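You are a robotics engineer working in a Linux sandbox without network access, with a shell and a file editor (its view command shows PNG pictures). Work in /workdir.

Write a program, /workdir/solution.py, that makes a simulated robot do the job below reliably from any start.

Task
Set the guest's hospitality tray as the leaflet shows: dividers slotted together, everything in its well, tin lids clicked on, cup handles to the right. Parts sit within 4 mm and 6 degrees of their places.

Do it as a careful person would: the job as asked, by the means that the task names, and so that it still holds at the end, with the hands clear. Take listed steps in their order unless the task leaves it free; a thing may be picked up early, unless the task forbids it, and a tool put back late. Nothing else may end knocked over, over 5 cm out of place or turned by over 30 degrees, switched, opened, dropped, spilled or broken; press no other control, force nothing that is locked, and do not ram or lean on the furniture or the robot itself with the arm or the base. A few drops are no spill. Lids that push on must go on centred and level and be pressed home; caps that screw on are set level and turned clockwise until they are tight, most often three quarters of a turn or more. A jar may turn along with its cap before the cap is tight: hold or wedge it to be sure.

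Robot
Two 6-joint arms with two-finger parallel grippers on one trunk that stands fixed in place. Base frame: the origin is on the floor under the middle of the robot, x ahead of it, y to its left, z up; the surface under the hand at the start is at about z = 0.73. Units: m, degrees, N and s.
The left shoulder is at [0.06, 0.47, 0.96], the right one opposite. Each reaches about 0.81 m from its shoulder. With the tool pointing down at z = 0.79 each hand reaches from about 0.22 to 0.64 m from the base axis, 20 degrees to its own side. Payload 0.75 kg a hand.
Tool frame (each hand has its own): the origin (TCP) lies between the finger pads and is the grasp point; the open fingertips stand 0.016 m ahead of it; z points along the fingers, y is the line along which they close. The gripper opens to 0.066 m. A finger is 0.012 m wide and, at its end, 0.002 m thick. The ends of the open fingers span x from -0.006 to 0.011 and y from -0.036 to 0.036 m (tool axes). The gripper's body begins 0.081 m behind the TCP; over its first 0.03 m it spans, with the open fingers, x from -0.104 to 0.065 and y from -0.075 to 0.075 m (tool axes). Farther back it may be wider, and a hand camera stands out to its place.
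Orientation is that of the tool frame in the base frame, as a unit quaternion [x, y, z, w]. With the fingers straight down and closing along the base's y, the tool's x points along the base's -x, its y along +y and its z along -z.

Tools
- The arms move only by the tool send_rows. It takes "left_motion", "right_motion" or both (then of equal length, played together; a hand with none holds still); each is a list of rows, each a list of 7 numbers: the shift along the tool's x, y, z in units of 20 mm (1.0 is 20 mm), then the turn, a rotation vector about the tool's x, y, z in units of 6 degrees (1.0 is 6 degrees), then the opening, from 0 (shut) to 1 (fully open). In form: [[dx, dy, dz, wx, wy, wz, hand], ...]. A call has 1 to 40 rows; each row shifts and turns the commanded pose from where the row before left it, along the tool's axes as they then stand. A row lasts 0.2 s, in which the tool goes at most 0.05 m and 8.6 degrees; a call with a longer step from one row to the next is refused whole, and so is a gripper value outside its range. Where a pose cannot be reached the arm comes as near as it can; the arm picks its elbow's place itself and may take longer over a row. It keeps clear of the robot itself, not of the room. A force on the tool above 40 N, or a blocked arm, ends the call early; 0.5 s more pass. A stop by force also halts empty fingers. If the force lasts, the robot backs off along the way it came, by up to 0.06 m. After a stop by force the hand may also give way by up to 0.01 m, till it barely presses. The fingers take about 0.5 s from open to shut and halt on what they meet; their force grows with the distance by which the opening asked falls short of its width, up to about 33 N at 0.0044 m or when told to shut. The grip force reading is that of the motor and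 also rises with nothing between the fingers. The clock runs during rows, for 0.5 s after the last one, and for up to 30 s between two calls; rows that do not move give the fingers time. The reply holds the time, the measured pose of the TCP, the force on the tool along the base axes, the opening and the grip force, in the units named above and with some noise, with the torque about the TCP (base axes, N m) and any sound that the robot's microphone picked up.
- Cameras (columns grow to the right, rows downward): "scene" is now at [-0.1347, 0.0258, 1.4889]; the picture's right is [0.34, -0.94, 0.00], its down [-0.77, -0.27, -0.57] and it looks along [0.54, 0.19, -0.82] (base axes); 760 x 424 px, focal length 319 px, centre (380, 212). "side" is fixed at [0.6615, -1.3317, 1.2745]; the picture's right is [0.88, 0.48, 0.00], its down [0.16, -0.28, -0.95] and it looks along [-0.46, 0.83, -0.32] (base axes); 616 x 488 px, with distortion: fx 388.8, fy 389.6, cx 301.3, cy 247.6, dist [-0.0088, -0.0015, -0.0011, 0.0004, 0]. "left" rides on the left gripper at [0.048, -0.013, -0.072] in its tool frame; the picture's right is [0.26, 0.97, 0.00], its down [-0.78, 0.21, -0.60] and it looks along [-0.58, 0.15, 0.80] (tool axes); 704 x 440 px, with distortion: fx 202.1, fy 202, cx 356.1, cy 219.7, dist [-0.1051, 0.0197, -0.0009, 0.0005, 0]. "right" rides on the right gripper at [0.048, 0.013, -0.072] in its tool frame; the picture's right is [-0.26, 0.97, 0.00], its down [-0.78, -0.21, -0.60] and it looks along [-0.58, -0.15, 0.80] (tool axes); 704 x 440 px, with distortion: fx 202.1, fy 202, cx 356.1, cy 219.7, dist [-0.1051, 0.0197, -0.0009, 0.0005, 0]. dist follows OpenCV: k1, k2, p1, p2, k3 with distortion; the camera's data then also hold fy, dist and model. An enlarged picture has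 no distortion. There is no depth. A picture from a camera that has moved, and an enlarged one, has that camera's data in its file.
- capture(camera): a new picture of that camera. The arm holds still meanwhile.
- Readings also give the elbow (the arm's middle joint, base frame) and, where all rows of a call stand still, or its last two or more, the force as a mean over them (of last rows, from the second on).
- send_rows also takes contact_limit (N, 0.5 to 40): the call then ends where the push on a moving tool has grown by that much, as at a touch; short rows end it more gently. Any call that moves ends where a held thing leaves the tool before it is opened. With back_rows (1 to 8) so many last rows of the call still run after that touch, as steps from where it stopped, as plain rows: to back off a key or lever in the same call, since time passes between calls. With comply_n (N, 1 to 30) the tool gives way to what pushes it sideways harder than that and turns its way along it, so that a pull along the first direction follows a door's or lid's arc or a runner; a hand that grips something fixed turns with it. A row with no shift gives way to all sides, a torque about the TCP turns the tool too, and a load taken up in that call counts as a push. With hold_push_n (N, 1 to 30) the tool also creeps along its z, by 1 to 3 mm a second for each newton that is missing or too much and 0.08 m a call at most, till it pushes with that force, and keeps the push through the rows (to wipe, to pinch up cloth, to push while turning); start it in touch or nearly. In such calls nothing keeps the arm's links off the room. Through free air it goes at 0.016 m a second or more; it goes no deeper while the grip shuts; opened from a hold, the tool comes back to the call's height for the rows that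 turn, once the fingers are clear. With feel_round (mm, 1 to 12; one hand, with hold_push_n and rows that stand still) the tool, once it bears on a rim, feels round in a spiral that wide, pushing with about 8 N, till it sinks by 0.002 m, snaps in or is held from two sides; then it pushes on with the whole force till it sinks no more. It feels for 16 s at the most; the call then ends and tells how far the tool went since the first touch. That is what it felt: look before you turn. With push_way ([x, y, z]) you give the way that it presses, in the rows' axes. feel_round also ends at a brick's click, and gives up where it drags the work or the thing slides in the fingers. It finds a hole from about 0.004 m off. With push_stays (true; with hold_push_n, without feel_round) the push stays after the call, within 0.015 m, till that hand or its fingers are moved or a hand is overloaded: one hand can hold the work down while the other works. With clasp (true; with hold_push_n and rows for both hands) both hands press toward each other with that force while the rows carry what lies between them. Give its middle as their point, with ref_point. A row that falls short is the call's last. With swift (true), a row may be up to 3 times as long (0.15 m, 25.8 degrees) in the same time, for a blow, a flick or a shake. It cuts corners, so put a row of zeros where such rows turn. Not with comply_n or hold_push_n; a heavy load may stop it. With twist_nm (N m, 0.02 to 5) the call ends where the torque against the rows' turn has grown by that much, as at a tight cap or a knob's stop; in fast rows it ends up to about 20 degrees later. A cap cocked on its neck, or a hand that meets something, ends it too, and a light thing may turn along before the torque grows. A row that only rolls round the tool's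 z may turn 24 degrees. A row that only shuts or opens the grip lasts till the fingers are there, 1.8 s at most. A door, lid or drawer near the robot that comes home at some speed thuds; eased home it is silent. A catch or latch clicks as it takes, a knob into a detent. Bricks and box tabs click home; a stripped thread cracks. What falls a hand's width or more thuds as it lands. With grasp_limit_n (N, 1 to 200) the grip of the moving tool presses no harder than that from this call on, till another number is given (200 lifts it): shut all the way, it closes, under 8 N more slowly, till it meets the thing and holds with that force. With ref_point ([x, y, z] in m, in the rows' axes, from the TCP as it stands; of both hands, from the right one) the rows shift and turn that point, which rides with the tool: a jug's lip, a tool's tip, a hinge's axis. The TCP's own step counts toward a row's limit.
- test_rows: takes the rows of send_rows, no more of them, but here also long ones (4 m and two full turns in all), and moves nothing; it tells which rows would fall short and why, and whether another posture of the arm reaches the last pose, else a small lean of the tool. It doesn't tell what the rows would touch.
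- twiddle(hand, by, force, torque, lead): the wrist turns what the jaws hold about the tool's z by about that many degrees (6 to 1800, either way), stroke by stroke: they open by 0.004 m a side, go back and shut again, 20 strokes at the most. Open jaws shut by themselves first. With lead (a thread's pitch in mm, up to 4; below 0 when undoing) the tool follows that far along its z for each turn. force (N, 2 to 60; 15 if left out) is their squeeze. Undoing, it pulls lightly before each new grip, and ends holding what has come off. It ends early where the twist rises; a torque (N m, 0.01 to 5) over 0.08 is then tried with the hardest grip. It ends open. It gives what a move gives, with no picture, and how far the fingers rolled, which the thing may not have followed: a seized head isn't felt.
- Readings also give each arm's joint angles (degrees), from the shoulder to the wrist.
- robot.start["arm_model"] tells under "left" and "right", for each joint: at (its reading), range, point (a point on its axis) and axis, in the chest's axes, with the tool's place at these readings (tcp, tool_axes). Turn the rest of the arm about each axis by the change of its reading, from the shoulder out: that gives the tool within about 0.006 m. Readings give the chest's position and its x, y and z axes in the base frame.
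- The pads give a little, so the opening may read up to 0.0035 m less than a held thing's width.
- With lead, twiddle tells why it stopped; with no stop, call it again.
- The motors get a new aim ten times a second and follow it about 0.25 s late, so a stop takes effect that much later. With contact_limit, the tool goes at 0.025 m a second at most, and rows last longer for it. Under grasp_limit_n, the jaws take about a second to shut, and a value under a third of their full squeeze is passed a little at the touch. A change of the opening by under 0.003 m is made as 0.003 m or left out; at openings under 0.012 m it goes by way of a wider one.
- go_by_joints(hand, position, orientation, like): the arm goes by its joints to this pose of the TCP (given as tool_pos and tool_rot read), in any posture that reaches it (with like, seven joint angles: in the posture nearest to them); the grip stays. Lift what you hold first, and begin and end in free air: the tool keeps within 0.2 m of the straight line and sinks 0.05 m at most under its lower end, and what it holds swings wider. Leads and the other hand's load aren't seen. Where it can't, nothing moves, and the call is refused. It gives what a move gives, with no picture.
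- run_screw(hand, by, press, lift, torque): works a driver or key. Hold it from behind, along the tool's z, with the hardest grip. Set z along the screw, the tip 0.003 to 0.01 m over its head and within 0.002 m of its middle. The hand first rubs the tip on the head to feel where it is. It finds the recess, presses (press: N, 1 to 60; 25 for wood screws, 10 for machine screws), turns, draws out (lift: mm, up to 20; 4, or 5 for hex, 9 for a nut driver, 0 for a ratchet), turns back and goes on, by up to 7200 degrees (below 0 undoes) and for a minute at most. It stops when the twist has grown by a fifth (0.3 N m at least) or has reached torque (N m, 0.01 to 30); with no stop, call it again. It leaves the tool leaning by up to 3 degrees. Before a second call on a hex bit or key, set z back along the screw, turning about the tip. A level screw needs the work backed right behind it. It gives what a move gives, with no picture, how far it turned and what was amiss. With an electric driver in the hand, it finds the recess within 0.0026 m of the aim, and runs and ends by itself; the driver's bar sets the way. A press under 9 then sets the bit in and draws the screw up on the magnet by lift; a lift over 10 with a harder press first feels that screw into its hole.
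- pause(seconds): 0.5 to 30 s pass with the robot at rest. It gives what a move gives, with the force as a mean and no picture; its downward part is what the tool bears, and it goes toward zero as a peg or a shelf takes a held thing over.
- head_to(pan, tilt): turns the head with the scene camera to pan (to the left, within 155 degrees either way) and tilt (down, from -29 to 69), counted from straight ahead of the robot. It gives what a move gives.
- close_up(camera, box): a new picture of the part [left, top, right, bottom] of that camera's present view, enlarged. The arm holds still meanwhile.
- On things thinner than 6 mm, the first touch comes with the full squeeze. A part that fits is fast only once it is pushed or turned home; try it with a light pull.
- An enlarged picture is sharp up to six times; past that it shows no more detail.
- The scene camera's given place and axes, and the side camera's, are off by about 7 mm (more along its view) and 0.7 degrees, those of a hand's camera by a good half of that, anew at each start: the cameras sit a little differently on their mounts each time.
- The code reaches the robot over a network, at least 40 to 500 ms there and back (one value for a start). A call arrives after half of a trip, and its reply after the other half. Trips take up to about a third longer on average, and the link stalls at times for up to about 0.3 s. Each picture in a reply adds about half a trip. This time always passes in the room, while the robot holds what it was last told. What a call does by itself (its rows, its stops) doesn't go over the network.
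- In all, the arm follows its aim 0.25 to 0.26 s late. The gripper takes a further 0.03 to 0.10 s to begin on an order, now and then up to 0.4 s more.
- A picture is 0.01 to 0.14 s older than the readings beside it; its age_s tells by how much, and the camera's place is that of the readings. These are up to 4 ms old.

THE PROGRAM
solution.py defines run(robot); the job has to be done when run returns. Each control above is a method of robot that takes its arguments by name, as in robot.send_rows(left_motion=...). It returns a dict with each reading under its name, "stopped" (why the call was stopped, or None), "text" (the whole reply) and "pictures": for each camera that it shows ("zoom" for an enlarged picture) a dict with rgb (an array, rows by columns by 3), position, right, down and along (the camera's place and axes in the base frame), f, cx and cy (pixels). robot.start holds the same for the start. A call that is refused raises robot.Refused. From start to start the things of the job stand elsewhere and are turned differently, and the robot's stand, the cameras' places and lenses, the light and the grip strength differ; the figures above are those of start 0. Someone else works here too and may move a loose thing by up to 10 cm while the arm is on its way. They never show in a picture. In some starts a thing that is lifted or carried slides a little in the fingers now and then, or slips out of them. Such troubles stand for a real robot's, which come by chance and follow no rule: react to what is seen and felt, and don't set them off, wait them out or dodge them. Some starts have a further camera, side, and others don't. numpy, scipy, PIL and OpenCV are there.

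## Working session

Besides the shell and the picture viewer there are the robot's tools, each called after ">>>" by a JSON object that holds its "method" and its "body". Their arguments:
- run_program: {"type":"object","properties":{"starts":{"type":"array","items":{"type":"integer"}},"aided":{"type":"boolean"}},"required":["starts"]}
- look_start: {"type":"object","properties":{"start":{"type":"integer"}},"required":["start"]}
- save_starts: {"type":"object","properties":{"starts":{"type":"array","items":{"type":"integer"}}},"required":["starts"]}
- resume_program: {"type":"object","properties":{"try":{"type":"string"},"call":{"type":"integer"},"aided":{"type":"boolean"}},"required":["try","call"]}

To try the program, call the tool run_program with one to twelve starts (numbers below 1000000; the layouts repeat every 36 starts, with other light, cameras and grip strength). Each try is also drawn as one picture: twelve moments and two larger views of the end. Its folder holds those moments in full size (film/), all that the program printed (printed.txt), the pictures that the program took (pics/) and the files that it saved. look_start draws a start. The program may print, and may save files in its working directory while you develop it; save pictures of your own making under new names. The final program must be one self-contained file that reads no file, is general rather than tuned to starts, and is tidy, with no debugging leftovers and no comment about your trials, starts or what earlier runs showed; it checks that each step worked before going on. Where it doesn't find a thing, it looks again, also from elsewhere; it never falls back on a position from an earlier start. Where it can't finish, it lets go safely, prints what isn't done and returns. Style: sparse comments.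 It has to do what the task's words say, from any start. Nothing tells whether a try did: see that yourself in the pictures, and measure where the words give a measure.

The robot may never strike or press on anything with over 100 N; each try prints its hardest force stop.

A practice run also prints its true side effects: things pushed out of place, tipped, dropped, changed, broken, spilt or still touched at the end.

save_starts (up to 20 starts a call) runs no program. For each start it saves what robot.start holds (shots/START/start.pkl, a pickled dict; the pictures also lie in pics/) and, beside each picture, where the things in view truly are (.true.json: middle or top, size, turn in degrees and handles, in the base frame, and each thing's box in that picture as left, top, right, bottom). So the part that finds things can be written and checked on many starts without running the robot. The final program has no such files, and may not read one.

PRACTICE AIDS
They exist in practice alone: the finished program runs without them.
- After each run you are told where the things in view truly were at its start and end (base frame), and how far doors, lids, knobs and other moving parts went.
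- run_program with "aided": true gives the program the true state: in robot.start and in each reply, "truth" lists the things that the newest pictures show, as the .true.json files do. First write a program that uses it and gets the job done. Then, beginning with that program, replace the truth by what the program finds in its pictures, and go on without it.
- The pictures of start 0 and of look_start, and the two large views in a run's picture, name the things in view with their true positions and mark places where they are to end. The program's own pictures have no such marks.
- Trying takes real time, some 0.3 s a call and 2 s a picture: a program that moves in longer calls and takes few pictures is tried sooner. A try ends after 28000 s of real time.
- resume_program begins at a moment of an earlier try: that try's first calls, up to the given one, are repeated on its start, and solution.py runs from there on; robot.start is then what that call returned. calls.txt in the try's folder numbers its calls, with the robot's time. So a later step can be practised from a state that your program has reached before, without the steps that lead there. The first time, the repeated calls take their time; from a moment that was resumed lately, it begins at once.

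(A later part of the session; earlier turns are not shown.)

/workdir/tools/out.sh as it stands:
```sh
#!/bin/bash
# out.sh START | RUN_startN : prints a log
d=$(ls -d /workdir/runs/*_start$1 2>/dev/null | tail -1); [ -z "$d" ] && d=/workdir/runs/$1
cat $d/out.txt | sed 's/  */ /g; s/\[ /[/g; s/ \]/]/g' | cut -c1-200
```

```bash
cd /workdir; cat src/30_shapes.py src/60_plan.py
```

```text
# Shapes give the edges that an eye would see. Their measures are in mm, each in its own frame with z up from its foot.
FLOOR, FOAM, RIM, POSTS = 7.55, 14.0, 24.5, 26.0
INNER, OUTER = (172.5, 102.5), (180.0, 110.0)
BLOCK = ((87.1, -99.8, FOAM), (170.2, -3.65, 24.0))
CROSSING, GROOVE = (82.05, 14.3), 2.57
WELLS = {
    "mild capsule": [(107.1, -77.7, 13.54), (149.1, -77.7, 13.54)],
    "strong capsule": [(107.1, -23.7, 13.54), (149.1, -23.7, 13.54)],
    "milk": [(-46.0, -7.75, 13.65), (-46.0, -82.75, 13.65)],
    "green tin": [(-13.0, 59.25, 24.8)],
    "red tin": [(48.0, 59.25, 24.8)],
    "sugar bowl": [(128.0, 59.25, 25.0)],
    "saucer": [(-116.0, -44.75, 29.0), (24.0, -44.75, 29.0)],
    "bottle": [(-140.0, 59.25, 27.78), (-76.0, 59.25, 27.78)],
}


def ring(r, z, step, x=0.0, y=0.0):
    """Points of a level circle, their tangents and their outward directions."""
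    a = np.linspace(0, 2 * np.pi, max(12, int(2 * np.pi * r / step)), endpoint=False)
    out = np.stack([np.cos(a), np.sin(a), 0 * a], -1)
    return out * r + (x, y, z), np.cross(UP, out), out


def line(a, b, step):
    a, b = np.array(a, float), np.array(b, float)
    n = max(1, int(norm(b - a) / step))
    return a + (b - a) * ((np.arange(n) + 0.5) / n)[:, None], np.tile(unit(b - a), (n, 1))


def joined(parts):
    return np.vstack([p[0] for p in parts]), np.vstack([p[1] for p in parts])


def towards(P, eye, z):
    """Where the sight lines from P to the eye pass height z."""
    return P + (eye - P) * (z - P[:, 2:]) / np.maximum(eye[2] - P[:, 2:], 1e-3)


def behind_box(P, eye, lo, hi):
    d = eye - P
    d = np.where(np.abs(d) < 1e-9, 1e-9, d)
    a, b = (np.array(lo) - P) / d, (np.array(hi) - P) / d
    enter, leave = np.minimum(a, b).max(1), np.maximum(a, b).min(1)
    return (enter < leave) & (leave > 0) & (enter < 1)


def corners(lo, hi):
    return np.array([(x, y, z) for x in (lo[0], hi[0]) for y in (lo[1], hi[1]) for z in (lo[2], hi[2])], float)


class Shape:
    level = -1.0

    def outline(self, eye, step):
        P, t = self.edges(eye / MM, step / MM)
        P = P * MM
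        return P[P[:, 2] > self.level], t[P[:, 2] > self.level]

    def sunk_to(self, level):
        """The same shape without the edges that a well hides."""
        shape = copy.copy(self)
        shape.level = level + 0.7 * MM if level > 0.7 * MM else -1.0
        return shape


class TrayShape(Shape):
    """x runs to the guest's right and y away from the guest."""

    size, height = 360 * MM, POSTS * MM
    skin = np.array([(x, y, z) for x in np.linspace(-180, 180, 19) for y in np.linspace(-110, 110, 12) for z in (0, POSTS)]) * MM
    hulls = []

    def edges(self, eye, step):
        (ix, iy), (gx, gy), ((x0, y0, _), (x1, y1, top)) = INNER, CROSSING, BLOCK
        parts, rim = [], []
        for kind, wells in WELLS.items():
            mouth, bottom = (top, FOAM) if "capsule" in kind else (FOAM, FLOOR)
            for x, y, r in wells:
                P, t, _ = ring(r, bottom, step, x, y)
                ok = np.linalg.norm(towards(P, eye, mouth)[:, :2] - (x, y), axis=1) < r - 0.3
                (parts if mouth == FOAM else rim).extend([ring(r, mouth, step, x, y), (P[ok], t[ok])])
        for s in (-1, 1):
            parts += [line((a, gy + s * GROOVE, FOAM), (b, gy + s * GROOVE, FOAM), step) for a, b in ((8 - ix, gx - 4), (gx + 4, ix - 8))]
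            parts += [line((gx + s * GROOVE, a, FOAM), (gx + s * GROOVE, b, FOAM), step) for a, b in ((-iy, gy - 4), (gy + 4, iy))]
            parts += [line((-ix, s * iy, FOAM), (gx, s * iy, FOAM), step), line((s * ix, gy + 12, FOAM), (s * ix, iy, FOAM), step)]
        parts.append(line((-ix, -iy, FOAM), (-ix, gy - 12, FOAM), step))
        P, t = joined(parts)
        ok = ~behind_box(P, eye, (x0 - 1, y0 - 1, FOAM), (x1 + 1, y1 + 1, top))
        block = [(x0, y0, top), (x1, y0, top), (x1, y1, top), (x0, y1, top)]
        P, t = joined([(P[ok], t[ok])] + rim + [line(block[i - 1], block[i], step) for i in range(4)])
        ok = (np.abs(towards(P, eye, RIM)[:, :2]) < np.array(INNER) - 0.5).all(1)
        parts = [(P[ok], t[ok])]
        ox, oy, oz = OUTER[0] - 0.4, OUTER[1] - 0.5, RIM + 0.45
        for s in (-1, 1):
            parts += [line((-ix, s * iy, RIM), (ix, s * iy, RIM), step), line((s * ix, -iy, RIM), (s * ix, iy, RIM), step)]
            if s * eye[1] < oy:
                parts.append(line((-ox, s * oy, oz), (ox, s * oy, oz), step))
            if s * eye[0] < ox:
                parts.append(line((s * ox, -oy, oz), (s * ox, oy, oz), step))
        return joined(parts)


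class Turned(Shape):
    """A round thing: its outer profile, the circles and flanks that show as edges, circles seen through a mouth, and a ridged lip."""

    def __init__(self, profile, circles, flanks=(), sunk=(), lip=None):
        self.profile = np.array(profile, float)
        self.circles = [(*c, 0, 0)[:4] for c in circles]
        self.flanks, self.sunk, self.lip = flanks, sunk, lip
        self.crown = [(lip[0] + side * lip[2], lip[1]) for side in (-1, 1)] if lip else [c[:2] for c in circles if c[1] == circles[-1][1] and c[0] > 9]
        self.radius, self.height = self.profile.max(0) * MM
        self.size = max(2 * self.radius, self.height)
        self.levels = np.unique(np.r_[np.linspace(0, self.profile[-1, 1], 14), self.profile[:, 1]])
        self.skin = np.vstack([ring(r, z, min(r * 0.4, 10))[0] for r, z in self.profile]) * MM
        self.hulls = [self.skin]
        wide = self.levels[self.width(self.levels) > 0.62 * self.radius / MM].max()
        self.tiers = [(0, self.radius, wide * MM), (0, self.width(self.levels[self.levels > wide]).max(initial=0) * MM, self.height)]

    def width(self, z):
        return np.interp(z, self.profile[:, 1], self.profile[:, 0])

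    def hides(self, P, eye):
        rise = eye[2] - P[:, 2:]
        s = (self.levels - P[:, 2:]) / np.where(np.abs(rise) < 1e-3, 1e-3, rise)
        Q = P[:, None, :2] + s[..., None] * (eye[:2] - P[:, None, :2])
        return ((s > 1e-6) & (s < 1) & (np.linalg.norm(Q, axis=-1) < self.width(self.levels) - 0.25)).any(1)

    def edges(self, eye, step):
        parts = []
        for r, z, round_r, round_z in self.circles:
            P, t, out = ring(r, z, step)
            facing = ((eye - P) * out).sum(1)
            # Seen from near by, a rounded edge is sharp only where it is the outline.
            ok = ~self.hides(P, eye) & ((facing * round_z <= 0) | (step > 1.4 * round_r))
            a = np.arctan2(np.abs(facing), abs(eye[2] - z))[:, None]
            parts.append(((P + out * round_r * (np.cos(a) - 1) + UP * round_z * (np.sin(a) - 1))[ok], t[ok]))
        far, way = np.hypot(*eye[:2]), np.arctan2(eye[1], eye[0])
        for z0, z1 in self.flanks:
            n = max(2, int((z1 - z0) / step / 1.3))
            z = z0 + (z1 - z0) * (np.arange(n) + 0.5) / n
            r, slope = self.width(z), (self.width(z + 0.3) - self.width(z - 0.3)) / 0.6
            c = (r + slope * (eye[2] - z)) / max(far, 1e-3)
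            z, r, slope, c = (v[np.abs(c) < 0.95] for v in (z, r, slope, c))
            for side in (-1, 1):
                a = way + side * np.arccos(c)
                P = np.stack([r * np.cos(a), r * np.sin(a), z], -1)
                ok = ~self.hides(P, eye)
                parts.append((P[ok], unit(np.cross(np.stack([np.cos(a), np.sin(a), -slope], -1), eye - P))[ok]))
        for r, z, mouth, top in self.sunk:
            P, t, _ = ring(r, z, step)
            ok = (np.linalg.norm(towards(P, eye, top)[:, :2], axis=1) < mouth - 0.3) & (eye[2] > top)
            parts.append((P[ok], t[ok]))
        if self.lip:
            r, z, half, crest = self.lip
            P, t, out = ring(r, z, step)
            facing = ((eye - P) * out).sum(1)
            for side in (-1, 1):
                behind_crest = -side * facing * crest > (eye[2] - z) * half
                ok = (eye[2] > z + 2) | (facing > 0)
                parts.append(((P + np.where(behind_crest[:, None], UP * crest, out * side * half))[ok], t[ok]))
        return joined(parts)


class Cup(Turned):
    """A round thing with a handle, a bent rod on the side of x."""

    HANDLE = np.insert([(28, 47.2), (38.53, 47.76), (42.62, 45.83), (44.39, 41.76), (44.64, 32.72), (42.24, 29.08), (27, 22.23)], 1, 0, 1)
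    ROD = 3.09

    def __init__(self, *arguments):
        super().__init__(*arguments)
        rod = np.vstack([self.HANDLE + self.ROD * d for d in np.vstack([np.eye(3), -np.eye(3)])]) * MM
        self.hulls, self.skin = [self.skin, rod], np.vstack([self.skin, rod])
        self.tiers += [(x * MM, 6 * MM, 52 * MM) for x in (33, 39, 45)]

    def handle(self, eye, step):
        P, t = joined([line(a, b, step / 1.5) for a, b in zip(self.HANDLE, self.HANDLE[1:])])
        side = unit(np.cross(t, eye - P)) * self.ROD
        E, t = np.vstack([P + side, P - side]), np.vstack([t, t])
        sight = unit(eye - E)
        apart = np.linalg.norm(np.cross(P[None] - E[:, None], sight[:, None]), axis=-1).min(1)
        ok = ~self.hides(E, eye) & (apart > 0.85 * self.ROD)
        return E[ok], t[ok]

    def edges(self, eye, step):
        return joined([super().edges(eye, step), self.handle(eye, step)])


class Divider(Shape):
    """A board along x with a slot from its upper or lower edge; it may stand in a holder (length, width, height)."""

    def __init__(self, length, slot, slot_up, holder=None):
        self.size, self.radius, self.height = length * MM, length / 2 * MM, 34 * MM
        self.slot, self.slot_up = slot, slot_up
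        half, a, b = length / 2, slot - GROOVE, slot + GROOVE
        notch = [(b, 34), (b, 17), (a, 17), (a, 34)] if slot_up else [(b, 0), (b, 17), (a, 17), (a, 0)]
        face = [(half, 0), (half, 34), *notch, (-half, 34), (-half, 0)] if slot_up else [(half, 34), (half, 0), *notch, (-half, 0), (-half, 34)]
        self.lines = [((p[0], y, p[1]), (q[0], y, q[1])) for y in (-2, 2) for p, q in zip(face, face[1:] + face[:1])]
        self.lines += [((x, -2, z), (x, 2, z)) for x, z in face]
        bridge = (0, 17) if slot_up else (17, 34)
        self.boxes = [((-half, -2, 0), (a, 2, 34)), ((b, -2, 0), (half, 2, 34)), ((-half, -2, bridge[0]), (half, 2, bridge[1]))]
        self.hulls = [corners((-half, -2, 0), (half, 2, 34)) * MM]
        self.skin = np.array([(x, y, z) for x in np.linspace(-half, half, 24) for y in (-2, 2) for z in (0, 34)]) * MM
        if holder:
            x, y, z = holder[0] / 2, holder[1] / 2, holder[2]
            self.boxes.append(((-x, -y, -4), (x, y, z)))

    def notch(self):
        """The same board with only its slot's edges."""
        part = copy.copy(self)
        part.lines, part.size = [(a, b) for a, b in self.lines if max(abs(a[0] - self.slot), abs(b[0] - self.slot)) < 4], 20 * MM
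        return part

    def edges(self, eye, step):
        # Edges across the length are few, so they are sampled more closely.
        P, t = joined([line(a, b, step if a[0] != b[0] else step / 3) for a, b in self.lines])
        ok = ~np.any([behind_box(P, eye, np.add(lo, 0.02), np.subtract(hi, 0.02)) for lo, hi in self.boxes], 0)
        return P[ok], t[ok]


class Sheet(Shape):
    """The leaflet: it rises along z from the middle of its lower edge, and x points behind it."""

    size, height, half, lean = 420 * MM, 297 * MM, 210 * MM, 27 * DEG
    skin = corners((0, -half, 0), (0, half, height))

    def edges(self, eye, step):
        y, z = self.half / MM, self.height / MM
        return joined([line((0, -y, 0), (0, y, 0), step), line((0, -y, 0), (0, -y, z), step), line((0, y, 0), (0, y, z), step)])


class Fingers(Shape):
    """The fingers in the tool's frame."""

    size = 30 * MM
    BULK = [(7.8, 0, 16.7), (-1.7, 0, 16.3), (-13, 3, -15), (7.8, 2.4, 16.7), (12.9, 12.8, -8), (-24, 5, -55), (9, 30, -27),
            (19, 32, -40), (21, 33, -49), (15, 34, -56), (-17, 6, -60)]
    BASE = corners((-17, 6, -90), (21, 36, -50))

    def __init__(self, opening):
        self.half = opening / 2 / MM
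        self.hulls = [(np.array(part) + (0, self.half, 0)) * (1, s, 1) * MM for part in (self.BULK, self.BASE) for s in (-1, 1)]

    def edges(self, eye, step):
        a, b, c, d, e = np.array([(7.79, 0.26, 16.73), (-1.71, 0.08, 16.32), (-12.99, 3.21, -15), (12.88, 12.79, -8), (7.79, 2.39, 16.73)]) + (0, self.half, 0)
        return joined([line((p + (q - p) * 0.1) * (1, s, 1), (p + (q - p) * 0.92) * (1, s, 1), norm(q - p) / n)
                       for s in (-1, 1) for p, q, n in ((a, b, 12), (b, c, 24), (e, d, 24))])


PAD = np.array([2.5, 0, 8]) * MM
NEAR_RIM = np.array([-53.3, 0, 18]) * MM
TILTS = np.array([(14, 9), (20, 9), (26, 9), (32, 9), (39, 9), (46, 9), (32, 15), (39, 15), (46, 15), (46, 21)]) * DEG


def gripper_points(opening):
    """Spheres (x, y, z, radius) that outline the hand in the tool's frame."""
    half, balls = opening / 2 / MM, []
    levels, backs, fronts, thicks = (-73, -53, -27, -8, 16.7), (-22, -28, -18, -11, -2), (19, 27, 17, 13, 8), (29, 29, 21, 12, 2.4)
    for z in (16.7, 11, 4, -4, -13, -22, -32, -43, -53, -66):
        back, front, thick = (np.interp(z, levels, v) for v in (backs, fronts, thicks))
        xs, ys = (np.linspace(a, b, int((b - a) / (6 if z > -25 else 14)) + 2) for a, b in ((back, front), (half, half + thick)))
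        balls += [(x, s * y, z, 0) for x in xs for y in ys for s in (-1, 1) if x in xs[[0, -1]] or y in ys[[0, -1]]]
    balls += [(x, y, z, 6) for x in (-17, -1, 15) for y in np.linspace(-71, 71, 11) for z in (-77, -95) if x != -1 or abs(y) > 70]
    casing = (14, -98), (14, -122), (-26, -98), (-26, -122), (-52, -124), (-76, -122), (-84, -114), (-100, -109), (-102, -119), (52, -81)
    balls += [(x, y, z, 16) for x, z in casing for y in (-12, 12)] + [(0, 0, z, 37) for z in (-150, -175, -200)]
    return np.array(balls) * MM


class Obstacles:
    """What the arm must keep off: upright cylinders and boxes."""

    def __init__(self, things, fixtures):
        self.cylinders = []
        self.boxes = [(np.eye(4), np.array([-1, -2, 0]), np.array([2, 2, TABLE - 0.005])),
                      (np.eye(4), np.array([-1, -0.62, 0]), np.array([0.185, 0.62, 0.835]))] + list(fixtures)
        for thing in things:
            if thing.kind.name == "tray":
                (ox, oy), (ix, iy) = OUTER, INNER
                parts = [((-ox, -oy, 0), (ox, oy, FOAM - 5)), BLOCK]
                for s in (-1, 1):
                    parts += [((s * ix, -oy, 0), (s * ox, oy, POSTS)), ((-ox, s * iy, 0), (ox, s * oy, RIM))]
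                self.boxes += [(thing.T, *np.sort(np.array(part) * MM, axis=0)) for part in parts]
            elif isinstance(thing.shape, Divider) or tilt_of(thing.T) > 8 * DEG:
                self.boxes.append((thing.T, thing.shape.skin.min(0), thing.shape.skin.max(0)))
            else:
                self.cylinders += [(*apply(thing.T, (x, 0, top)), r) for x, r, top in thing.shape.tiers if r > 0]

    def distance(self, P):
        P = P.astype(np.float32)
        low, high = P.reshape(-1, 3).min(0) - 0.08, P.reshape(-1, 3).max(0) + 0.08
        best = np.full(P.shape[:-1], 0.08, np.float32)
        for x, y, top, r in self.cylinders:
            if low[0] - r < x < high[0] + r and low[1] - r < y < high[1] + r and top > low[2]:
                side, above = np.hypot(P[..., 0] - x, P[..., 1] - y) - r, P[..., 2] - top
                best = np.minimum(best, np.hypot(np.maximum(side, 0), np.maximum(above, 0)) + np.minimum(np.maximum(side, above), 0))
        for T, lo, hi in self.boxes:
            box = apply(T, corners(lo, hi))
            if (box.min(0) < high).all() and (box.max(0) > low).all():
                d = np.abs((P - apply(T, (lo + hi) / 2).astype(np.float32)) @ T[:3, :3].astype(np.float32)) - ((hi - lo) / 2).astype(np.float32)
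                best = np.minimum(best, np.linalg.norm(np.maximum(d, 0), axis=-1) + np.minimum(d.max(-1), 0))
        return best

    def clearance(self, arm, q, opening, load=None):
        """How far the hand, its load (points in the tool's frame) and the forearm keep off, for each set of angles."""
        balls = gripper_points(opening)
        if load is not None:
            balls = np.vstack([balls, np.c_[load, np.zeros(len(load))]])
        T = arm.truly(q)
        elbow, wrist, _ = arm.chain.links(q)
        wrist_now = T[:, :3, 3] - arm.chain.hand * T[:, :3, 2]
        fore = wrist_now[:, None] + (elbow - wrist)[:, None] * np.linspace(0.1, 0.9, 8)[:, None]
        P = np.concatenate([balls[:, :3] @ np.swapaxes(T[:, :3, :3], 1, 2) + T[:, None, :3, 3], fore], 1)
        return (self.distance(P) - np.r_[balls[:, 3], np.full(8, 0.035)]).min(1)


def arm_hulls(arm):
    """Sets of points whose hulls together hold the arm."""
    elbow, _, _ = arm.chain.links(arm.q)
    T, ball = arm.pose, unit(np.vstack([corners((-1, -1, -1), (1, 1, 1)), np.eye(3), -np.eye(3)]))
    joints = [arm.chain.base + 0.075 * ball, elbow + 0.07 * ball, apply(T, (0, 0, -arm.chain.hand)) + 0.06 * ball]
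    hand = gripper_points(arm.width)
    hand = apply(T, (hand[:, None, :3] + (hand[:, None, 3:] + 0.012) * ball).reshape(-1, 3))
    return [np.vstack(pair) for pair in zip(joints, joints[1:] + [hand])]


def lifted(T, dz):
    T = np.array(T)
    T[..., 2, 3] += dz
    return T


class Grasps:
    """The ways to hold a kind of thing: the tool's pose in the thing's frame as it is taken and once it is held."""

    def __init__(self, kind):
        rows = []
        if isinstance(kind.shape, Divider):
            reach = kind.shape.radius - 0.011
            for x in np.linspace(-reach, reach, 17):
                for yaw, lean in np.array([(a, b) for a in (0, 180) for b in range(-10, 46, 8)]) * DEG:
                    keep = self.at((x, 0, kind.grip_height), hand_down(yaw, lean))
                    for tilt in np.array([0, 3, -3, 6, -6, 10, -10]) * DEG:
                        take = self.at((x, 0, kind.grip_height), rot((tilt, 0, 0)) @ keep[:3, :3])
                        rows.append((take, keep, (x / 0.1) ** 2 + (lean / 0.55) ** 2 + abs(tilt) / DEG * 1.5))
        elif kind.shape is SAUCER:
            # One finger goes under the rim; once it is pinched, the saucer turns till its dish lies flat between the pads.
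            for side, pitch in ((a, b * DEG) for a in (1, -1) for b in (36, 40, 44, 48, 52)):
                level = np.array([[0, 0, 1], [side, 0, 0], [0, side, 0]])
                take, keep = (pose(NEAR_RIM, rot((0, a, 0)) @ level) @ pose((-0.003, side * y, -0.0062)) for a, y in ((pitch, 0.006), (19 * DEG, 0.001)))
                rows.append((take, keep, ((pitch - 38 * DEG) / (8 * DEG)) ** 2))
        else:
            yaws = [0] if kind.round else [a + b for a in range(-50, 51, 10) for b in (0, 180)]
            for yaw, lean in np.array([(a, b) for a in yaws for b in range(0, 56, 6)]) * DEG:
                keep = self.at((0, 0, kind.grip_height), hand_down(yaw, lean))
                rows.append((keep, keep, (lean / 0.45) ** 2 + np.sin(yaw) ** 2))
        self.take, self.keep, self.cost = (np.array(column) for column in zip(*rows))

    @staticmethod
    def at(point, R):
        return pose(np.array(point) - R @ PAD, R)


def turns(kind):
    """The turns about its own axis that leave a kind of thing the same."""
    return np.array([flat(0, 0, 0, a * DEG) for a in (range(0, 360, 10) if kind.round else [0])])


def laying(hold, tilts, well):
    """The hand's poses, in a slot's frame, as it lands a tilted saucer on its far side (that of x), lowers the near rim on
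    the open lower finger while it pushes the foot to the far wall of the well, and draws back."""
    def saucer(tilt, far):
        R = rot((0, tilt, 0))
        P = np.insert(SAUCER.profile, 1, 0, 1) @ R.T * MM
        return pose((far - P[-1, 0], 0, max(-P[0, 2], well - P[1:, 2].min())), R)

    land = saucer(tilts[0], 0.054) @ inv(hold)
    R, contact = land[:3, :3], apply(hold, NEAR_RIM)
    contact[1] = -np.sign(R[2, 1]) * 0.007
    steps = np.linspace((tilts[0], 0.053), (tilts[1], 0.0575), int((tilts[0] - tilts[1]) / (6 * DEG)) + 2)[1:]
    path = [pose(apply(saucer(*step), NEAR_RIM) - R @ contact, R) for step in steps]
    return np.array([land, *path, *(pose((-back, 0, 0)) @ path[-1] for back in (0.005, 0.01, 0.016))])


def rate(arm, T, obstacles, opening, rise, least=1.5 * MM):
    """The cost of working at these poses: infinite out of reach or too near something, and rising towards that.

    A hand that already holds its thing makes do with less room than a plan may count on."""
    shape, T = T.shape[:-2], T.reshape(-1, 4, 4)
    q, ease = arm.joints(T), arm.held is not None
    least -= ease * 2 * MM
    room = np.minimum(arm.room(q), arm.room(arm.joints(lifted(T, rise))) + 1 * DEG) + ease * 1.2 * DEG
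    cost = np.full(len(T), np.inf)
    ok = np.flatnonzero(room > 0)
    if len(ok):
        clear = np.concatenate([obstacles.clearance(arm, q[part], opening) for part in np.array_split(ok, len(ok) // 150 + 1)])
        cost[ok] = np.where(clear > least, 6 * np.exp(-(clear - least) / 0.003) + 3 * np.exp(-room[ok] / (2.5 * DEG)), np.inf)
        cost[ok] += 0.15 * (q[ok, 5] - arm.chain.roll) ** 2 + 0.8 * q[ok, 3] ** 2
    return cost.reshape(shape)


def stride(arm, path, step):
    """A path of joint angles cut into rows of at most this length."""
    T = arm.chain.links(path)[2]
    turn = np.arccos(np.clip((np.einsum("nij,nij->n", T[1:, :3, :3], T[:-1, :3, :3]) - 1) / 2, -1, 1))
    length = np.r_[0, np.cumsum(np.maximum(np.linalg.norm(np.diff(T[:, :3, 3], axis=0), axis=1) / step, turn / (7 * DEG)) + 1e-9)]
    at = np.linspace(0, length[-1], int(length[-1]) + 2)[1:]
    return np.stack([np.interp(at, length, column) for column in path.T], -1)


def route(arm, T, obstacles, load, floor=0.0, margin=16 * MM):
    """The lowest free way to a pose: up, across (at the height `floor` or above) and down, as rows of joint angles."""
    start, best = arm.pose, (-np.inf, None)
    opening = max(arm.width, arm.opening * SPAN)
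    for rise, pull in sorted(((a, b) for a in (0, 25, 50, 80, 120, 170, 230) for b in (0, 15, 35, 60)), key=lambda c: c[0] + 3 * c[1]):
        level = max(min(start[2, 3], T[2, 3]), floor) + rise * MM
        up, down = (arm.within_reach(lifted([A] * 12, np.linspace(0, max(level - A[2, 3], 0), 12))) for A in (start, T))
        up[0], down[0] = arm.q, arm.joints(T)
        s = np.linspace(0, 1, 30)[:, None]
        across = up[-1] + (down[-1] - up[-1]) * s + np.sin(np.pi * s) * np.array([0, -0.55, 1, 0, -0.45, 0]) * pull * DEG
        path = np.vstack([up, across, down[::-1]])
        clear = obstacles.clearance(arm, path, opening, load)
        P = arm.truly(path)[:, :3, 3]
        ends = [min(clear[i], margin) - 1.5 * MM + 0.15 * np.linalg.norm((P - P[i])[:, :2], axis=1) for i in (0, -1)]
        slack = (clear - np.minimum(margin, np.minimum(*ends))).min() + min(0, arm.room(across[1:-1]).min() + 2 * DEG)
        if slack > best[0]:
            best = slack, (up, across, down[::-1])
        if slack >= 0:
            break
    if best[0] < -0.6 * margin:
        raise Stuck(f"the {arm.name} arm has no free way")
    legs = [stride(arm, leg, step) for leg, step in zip(best[1], (0.02, 0.035, 0.02)) if np.abs(leg[-1] - leg[0]).max() > 0.01 * DEG]
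    return np.vstack([np.vstack([leg, leg[-1]]) for leg in legs])[:-1] if legs else best[1][2][-1:]
```

```bash
cd /workdir; tools/out.sh 034_start5 | awk '/PICK c7[0-9][0-9] red lid|PICK c8[0-9][0-9] red lid/ {p=1} p' | head -70; cat tools/fits.py tools/lib.py
```

```text
PICK c808 red lid right [388.77 -397.63 730.04] grasp [0.6 -0.5 19.84] lean 12 q [19. 35. 118. -25. 24. 81.]
 travel c811 right [389.36 -398.13 780.91] err [-0.82 -0.07 -0.25 -0.11 0.2 0.04]
 fit192 c812 lid m0.94 n257 d [-0.44 -0.61 0.61 -0.06 -0.03 -0.02] sd [0.06 0.07 0.11]
 straight c816 err [0.46 -0.4 0.54 -0.03 -0.09 0.01] F [2.8 1. 4.2] w 60.8
 fit193 c817 lid m0.90 n338 d [0.18 0.13 -0.03 -0.05 -0.04 -0.03] sd [0.04 0.05 0.08]
 lower c820 err [-0.65 0.26 -0.35 0.38 0.15 -0.16]
 grip c822 w 47.5 f 18.9
 straight c825 err [-0.13 -0.22 -0.22 -0.08 0.01 -0.16] F [5.4 1.1 -6.1] w 47.5
 fit194 c826 lid m0.98 n240 d [0.44 -0.34 0.05 -0.45 0.15 -0.01] sd [0.07 0.08 0.12]
 HELD [-0.55 0.02 0.06 0.43 -0.17 -0.09] w 47.5
PUT c826 red lid [48. 59.25 58.05]
 travel c828 right [506.79 -42.81 831.04] err [0.42 0.12 0.9 0.18 -0.15 -0.33]
 fit195 c830 lid m0.94 n307 d [-0.22 -0.21 0.07 -0. 0.06 0.] sd [0.1 0.06 0.13]
 fit196 c830 tray m0.89 n308 d [0.05 0.01 0.31 -0.02 0.01 0.02] sd [0.14 0.19 0.12]
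 fit197 c830 tin m0.63 n231 d [-0. -0.08 0.07 -0.04 0.02 -0.] sd [0.21 0.17 0.27]
 look_down c830 True thing-goal [0.17 -0.03 24.13] tilt 0.2 w 47.5
 straight c831 err [-1.71 -0.51 -3.64 -0.25 0.1 0.08] F [-9.6 -9.1 0.4] w 47.5
 lower c836 err [-0.59 -0.18 -0.19 -0.23 -0.24 -0.14]
 fit198 c838 lid m0.91 n298 d [-0.1 -0.01 0.22 -0.43 0.68 0.] sd [0.12 0.07 0.16]
 fit199 c838 tray m0.88 n281 d [-0.05 0.01 -0.27 -0.02 -0.02 0.03] sd [0.12 0.17 0.1]
 fit200 c838 tin m0.65 n176 d [-0.08 -0.18 0.05 -0.03 0.01 -0.] sd [0.18 0.14 0.25]
 look_down c838 True thing-goal [-0.57 -0.1 13.75] tilt 0.8 w 47.5
 lower c844 err [-0.43 -0.56 -0.15 -0.76 0.55 -0.53]
 push c851 5 at [506.19 -42.77 786.5] F [9. 8.9 13.1]
 sink c853 err [0.29 0.68 -1.13 -0.79 0.18 0.02] F [-15.1 -15.4 5.8]
 fit201 c856 lid m0.55 n182 d [-0.25 -0.33 1.33 0.47 -0.39 0.01] sd [0.14 0.07 0.17]
 fit202 c856 lid m0.57 n201 d [-2.17 -1.11 1.58 6.98 -7.97 -0.15] sd [0.19 0.1 0.26]
 fit203 c856 tray m0.83 n206 d [-0.05 0.25 -0.02 0. 0.04 -0.07] sd [0.15 0.24 0.14]
 fit204 c856 tin m0.94 n60 d [-0.51 -0.24 0.14 -0.01 -0.05 -0.05] sd [0.12 0.08 0.29]
 look_down c856 True thing-goal [-1.26 -0.49 0.53] tilt 9.8 w 47.5
 push c857 9 at [503.59 -44.31 786.9] F [4.8 4.5 15.2]
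 straight c861 err [-0.55 -0.32 -0.69 -0.16 0.21 -0.28] F [7. 6.3 -4.3] w 47.5
 sink c865 err [0.5 0.35 -0.1 0.16 -0.32 0.06] F [8.8 7.6 0.8]
 grip c867 w 53.6 f 0.1
 straight c870 err [0.53 0.56 1.73 0.05 -0.14 0.18] F [6. 6.6 -2.9] w 53.6
 fit205 c871 tray m0.69 n221 d [0.3 -1.03 -0.86 -0.2 -0.09 0.] sd [0.27 0.27 0.23]
 fit206 c872 lid m0.50 n166 d [0.21 0.68 -1.19 0.01 0.3 0.01] sd [0.09 0.08 0.16]
 fit207 c872 lid m0.43 n145 d [0.51 1.02 -1.49 0.23 0.44 0.31] sd [0.1 0.11 0.16]
TROUBLE c872 Looking again: the red lid is not where it was.
 grip c873 w 59.4 f 0.1
 straight c876 err [-0.82 -0.07 -0.44 0.29 -0.11 -0.09] F [-1.4 -2.1 -5.8] w 59.4
 travel c878 right [259.9 -700. 1030.2] err [0.5 -0.97 1.6 -0.53 -0.11 0.05]
 check c885 long divider f1280 m0.92 n364 [0.26 0.57 0.18 0. -0.02 0.03]
 check c885 short divider f1280 m0.78 n264 [0.86 -0.07 0.14 0.05 0.06 0.01]
 check c885 strong capsule f1280 m0.94 n146 [-0.06 -0.06 0.04 -0.01 -0.04 -0.06]
 check c885 strong capsule f1280 m0.94 n147 [0.12 -0.24 0.08 -0.01 -0.03 -0.01]
 check c885 mild capsule f1280 m0.97 n151 [-0.13 -0.08 0.04 -0. -0.04 0.01]
 check c885 mild capsule f1280 m0.95 n151 [-0.19 -0.06 0.03 -0.01 -0.04 -0.02]
 check c885 milk f1280 m0.89 n151 [0.05 -0.28 0. 0.01 0.01 0.02]
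 check c885 milk f1280 m0.90 n146 [0.44 0.31 0.1 0. 0.01 -0.02]
 check c885 red tin f1280 m0.33 n192 [0.49 -0.24 0.12 0.04 0.03 -0.02]
 check c885 sugar bowl f1280 m0.99 n158 [-0.03 -0.11 -0.06 0.02 0.01 0.01]
 check c885 green lid f1280 m0.71 n78 [-0.34 0.51 -0.05 -0. 0.02 0.03]
 HANDLE c885 support 0.15 turned 3
 HANDLE c885 support 0.29 turned -17
SURVEY c885 missing ['red lid'] open [9, 12, 13]
 travel c887 right [458.65 -59.09 799.37] err [-1.09 -0.3 -0.24 -0.31 0.3 -0.05]
 fit210 c888 tray m0.91 n269 d [-0.65 -0.71 -0.07 -0.12 0.01 -0.01] sd [0.13 0.14 0.11]
 fit211 c889 tin m0.26 n161 d [-0.25 -0.43 -0.32 0.03 -0.01 -0.03] sd [0.25 0.16 0.2]
 fit212 c889 tin m0.28 n167 d [12.2 6.78 0.44 -0.03 -0.13 0.01] sd [0.67 0.41 0.35]
TROUBLE c889 Looking again: the red tin is not where it was.
 grip c890 w 65.5 f 0.1
 straight c894 err [0.16 -0.9 0.1 -0.1 -0.08 -0.35] F [-1.2 -1.9 -5.] w 65.5
 travel c896 right [259.9 -700. 1030.2] err [0.25 -0.1 1.53 -0.3 -0.49 0.35]
 check c903 long divider f1280 m0.91 n364 [0.26 0.55 0.19 0. -0.02 0.03]
 check c903 short divider f1280 m0.78 n264 [0.7 -0.07 0.11 0.05 0.06 0.01]
 check c903 strong capsule f1280 m0.92 n146 [-0.06 -0.05 0.04 -0.01 -0.04 -0.06]
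 check c903 strong capsule f1280 m0.95 n147 [0.14 -0.23 0.09 -0.01 -0.03 -0.01]
 check c903 mild capsule f1280 m0.97 n151 [-0.12 -0.07 0.04 -0.01 -0.04 0.01]
 check c903 mild capsule f1280 m0.95 n151 [-0.18 -0.06 0.03 -0.01 -0.04 -0.01]
import sys,cv2,glob,numpy as np
d=sorted(glob.glob('/workdir/runs/*_start%s'%sys.argv[1]))[-1] if sys.argv[1].isdigit() else '/workdir/runs/'+sys.argv[1]
ims=[cv2.imread(f'{d}/fit{n}.jpg') for n in sys.argv[2:]]
rows=[[]]
for i in ims:
    if sum(j.shape[1] for j in rows[-1])+i.shape[1]>1500 and rows[-1]: rows.append([])
    rows[-1].append(i)
R=[np.hstack([np.pad(i,((0,max(j.shape[0] for j in r)-i.shape[0]),(0,0),(0,0))) for i in r]) for r in rows]
w=max(r.shape[1] for r in R)
cv2.imwrite('/workdir/view/a.png',np.vstack([np.pad(r,((0,0),(0,w-r.shape[1]),(0,0))) for r in R]))
import glob, json, pickle, sys
for f in sorted(glob.glob('/workdir/src/*.py')):
    exec(compile(open(f).read(), f, 'exec'), globals())
np.set_printoptions(precision=4, suppress=True, linewidth=200)
def loadpic(path):
    p=json.load(open(path.replace('.png','.json')))
    p['rgb']=cv2.cvtColor(cv2.imread(path),cv2.COLOR_BGR2RGB)
    return p
def load(path): return View(loadpic(path))
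def show(name,rgb): cv2.imwrite('/workdir/view/'+name+'.png',cv2.cvtColor(np.ascontiguousarray(rgb),cv2.COLOR_RGB2BGR))
def overlay(view,items,k=1.5,gamma=0.7,crop=None):
    im=cv2.resize((255*(view.rgb/255.)**gamma).astype(np.uint8),None,fx=k,fy=k,interpolation=cv2.INTER_CUBIC)
    for shape,T,C,mask in items:
        uv,n,J=sample(shape,T,view,C,mask,step_for(shape,T,view,C,3))
        if not len(uv): continue
        o,w=view.edges(uv,n,2)
        for p,a,b in zip(uv,o,w):
            cv2.circle(im,tuple(np.rint(((p+0.5)*k-0.5)*16).astype(int)),10,(0,255,0) if b>0 and abs(a)<1 else (255,0,0),-1,cv2.LINE_AA,4)
    if crop: im=im[int(crop[1]*k):int(crop[3]*k),int(crop[0]*k):int(crop[2]*k)]
    return im
def grid(ims,cols=2):
    h=max(i.shape[0] for i in ims); w=max(i.shape[1] for i in ims); rows=(len(ims)+cols-1)//cols
    M=np.zeros((rows*h,cols*w,3),np.uint8)
    for k,i in enumerate(ims): M[(k//cols)*h:(k//cols)*h+i.shape[0],(k%cols)*w:(k%cols)*w+i.shape[1]]=i
    return M
def mmdeg(d): return np.r_[d[:3]/MM,d[3:]/DEG].round(2)
def pano(s):
    return View(pickle.load(open(sorted(glob.glob(f'/workdir/runs/*_start{s}/pano.pkl'))[-1],'rb')))
class FakeRobot:
    Refused = RuntimeError
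    def __init__(self, s): self.start = pickle.load(open(f'/workdir/shots/{s % 36}/start.pkl', 'rb'))
def offline(s, done=0):
    job = Job(FakeRobot(s)); w = job.world
    d = pickle.load(open(sorted(glob.glob(f'/workdir/runs/*_start{s}/world.pkl'))[-1], 'rb'))
    w.things = [Thing(KINDS[n], T, spread(1, 1)) for n, T in d['things']]; w.tray = w.things[0]; w.fixtures = d['fixtures']
    for slot in w.slots[:done]: seat(w, slot)
    return job
def seat(w, slot, t=None):
    t = t or [t for t in w.things if t.kind is slot.kind and t.seat is None][0]
    t.seat, slot.thing = slot.seat, t; w.follow_tray()
def surveyed(): return sorted({int(p.split('_start')[1].split('/')[0]) for p in glob.glob('/workdir/runs/*/world.pkl')})
def restore(run, n=''):
    s = int(run.split('start')[1]); job = Job(FakeRobot(s)); w = job.world
    d = pickle.load(open(f'/workdir/runs/{run}/world{n}.pkl', 'rb'))
    w.things = [Thing(KINDS[k], T, spread(1, 1)) for k, T in d['things']]; w.tray = w.things[0]; w.fixtures = d['fixtures']; w.head = d['head']
    for t, seat_ in zip(w.things, d.get('seats', [])):
        t.seat = seat_
        for slot in w.slots:
            if seat_ is not None and slot.kind is t.kind and slot.holds(seat_, 1.5): slot.thing = t
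    return job
_pics = {}
def pic_of(run, call):
    if run not in _pics:
        calls = [int(l.split()[0]) for l in open(f'/workdir/runs/{run}/calls.txt') if l.split()[-1] in ('capture', 'close_up')]
        files = sorted((p for p in glob.glob(f'/workdir/runs/{run}/pics/*.png') if not p.split('/')[-1].startswith('000')), key=lambda p: int(p.split('/')[-1].split('_')[0]))
        _pics[run] = dict(zip(calls[::-1], files[::-1]))
    return _pics[run][call]
```

```bash
cd /workdir; python tools/fits.py 034_start5 198 202 206 211
```

```text
(no output)
```

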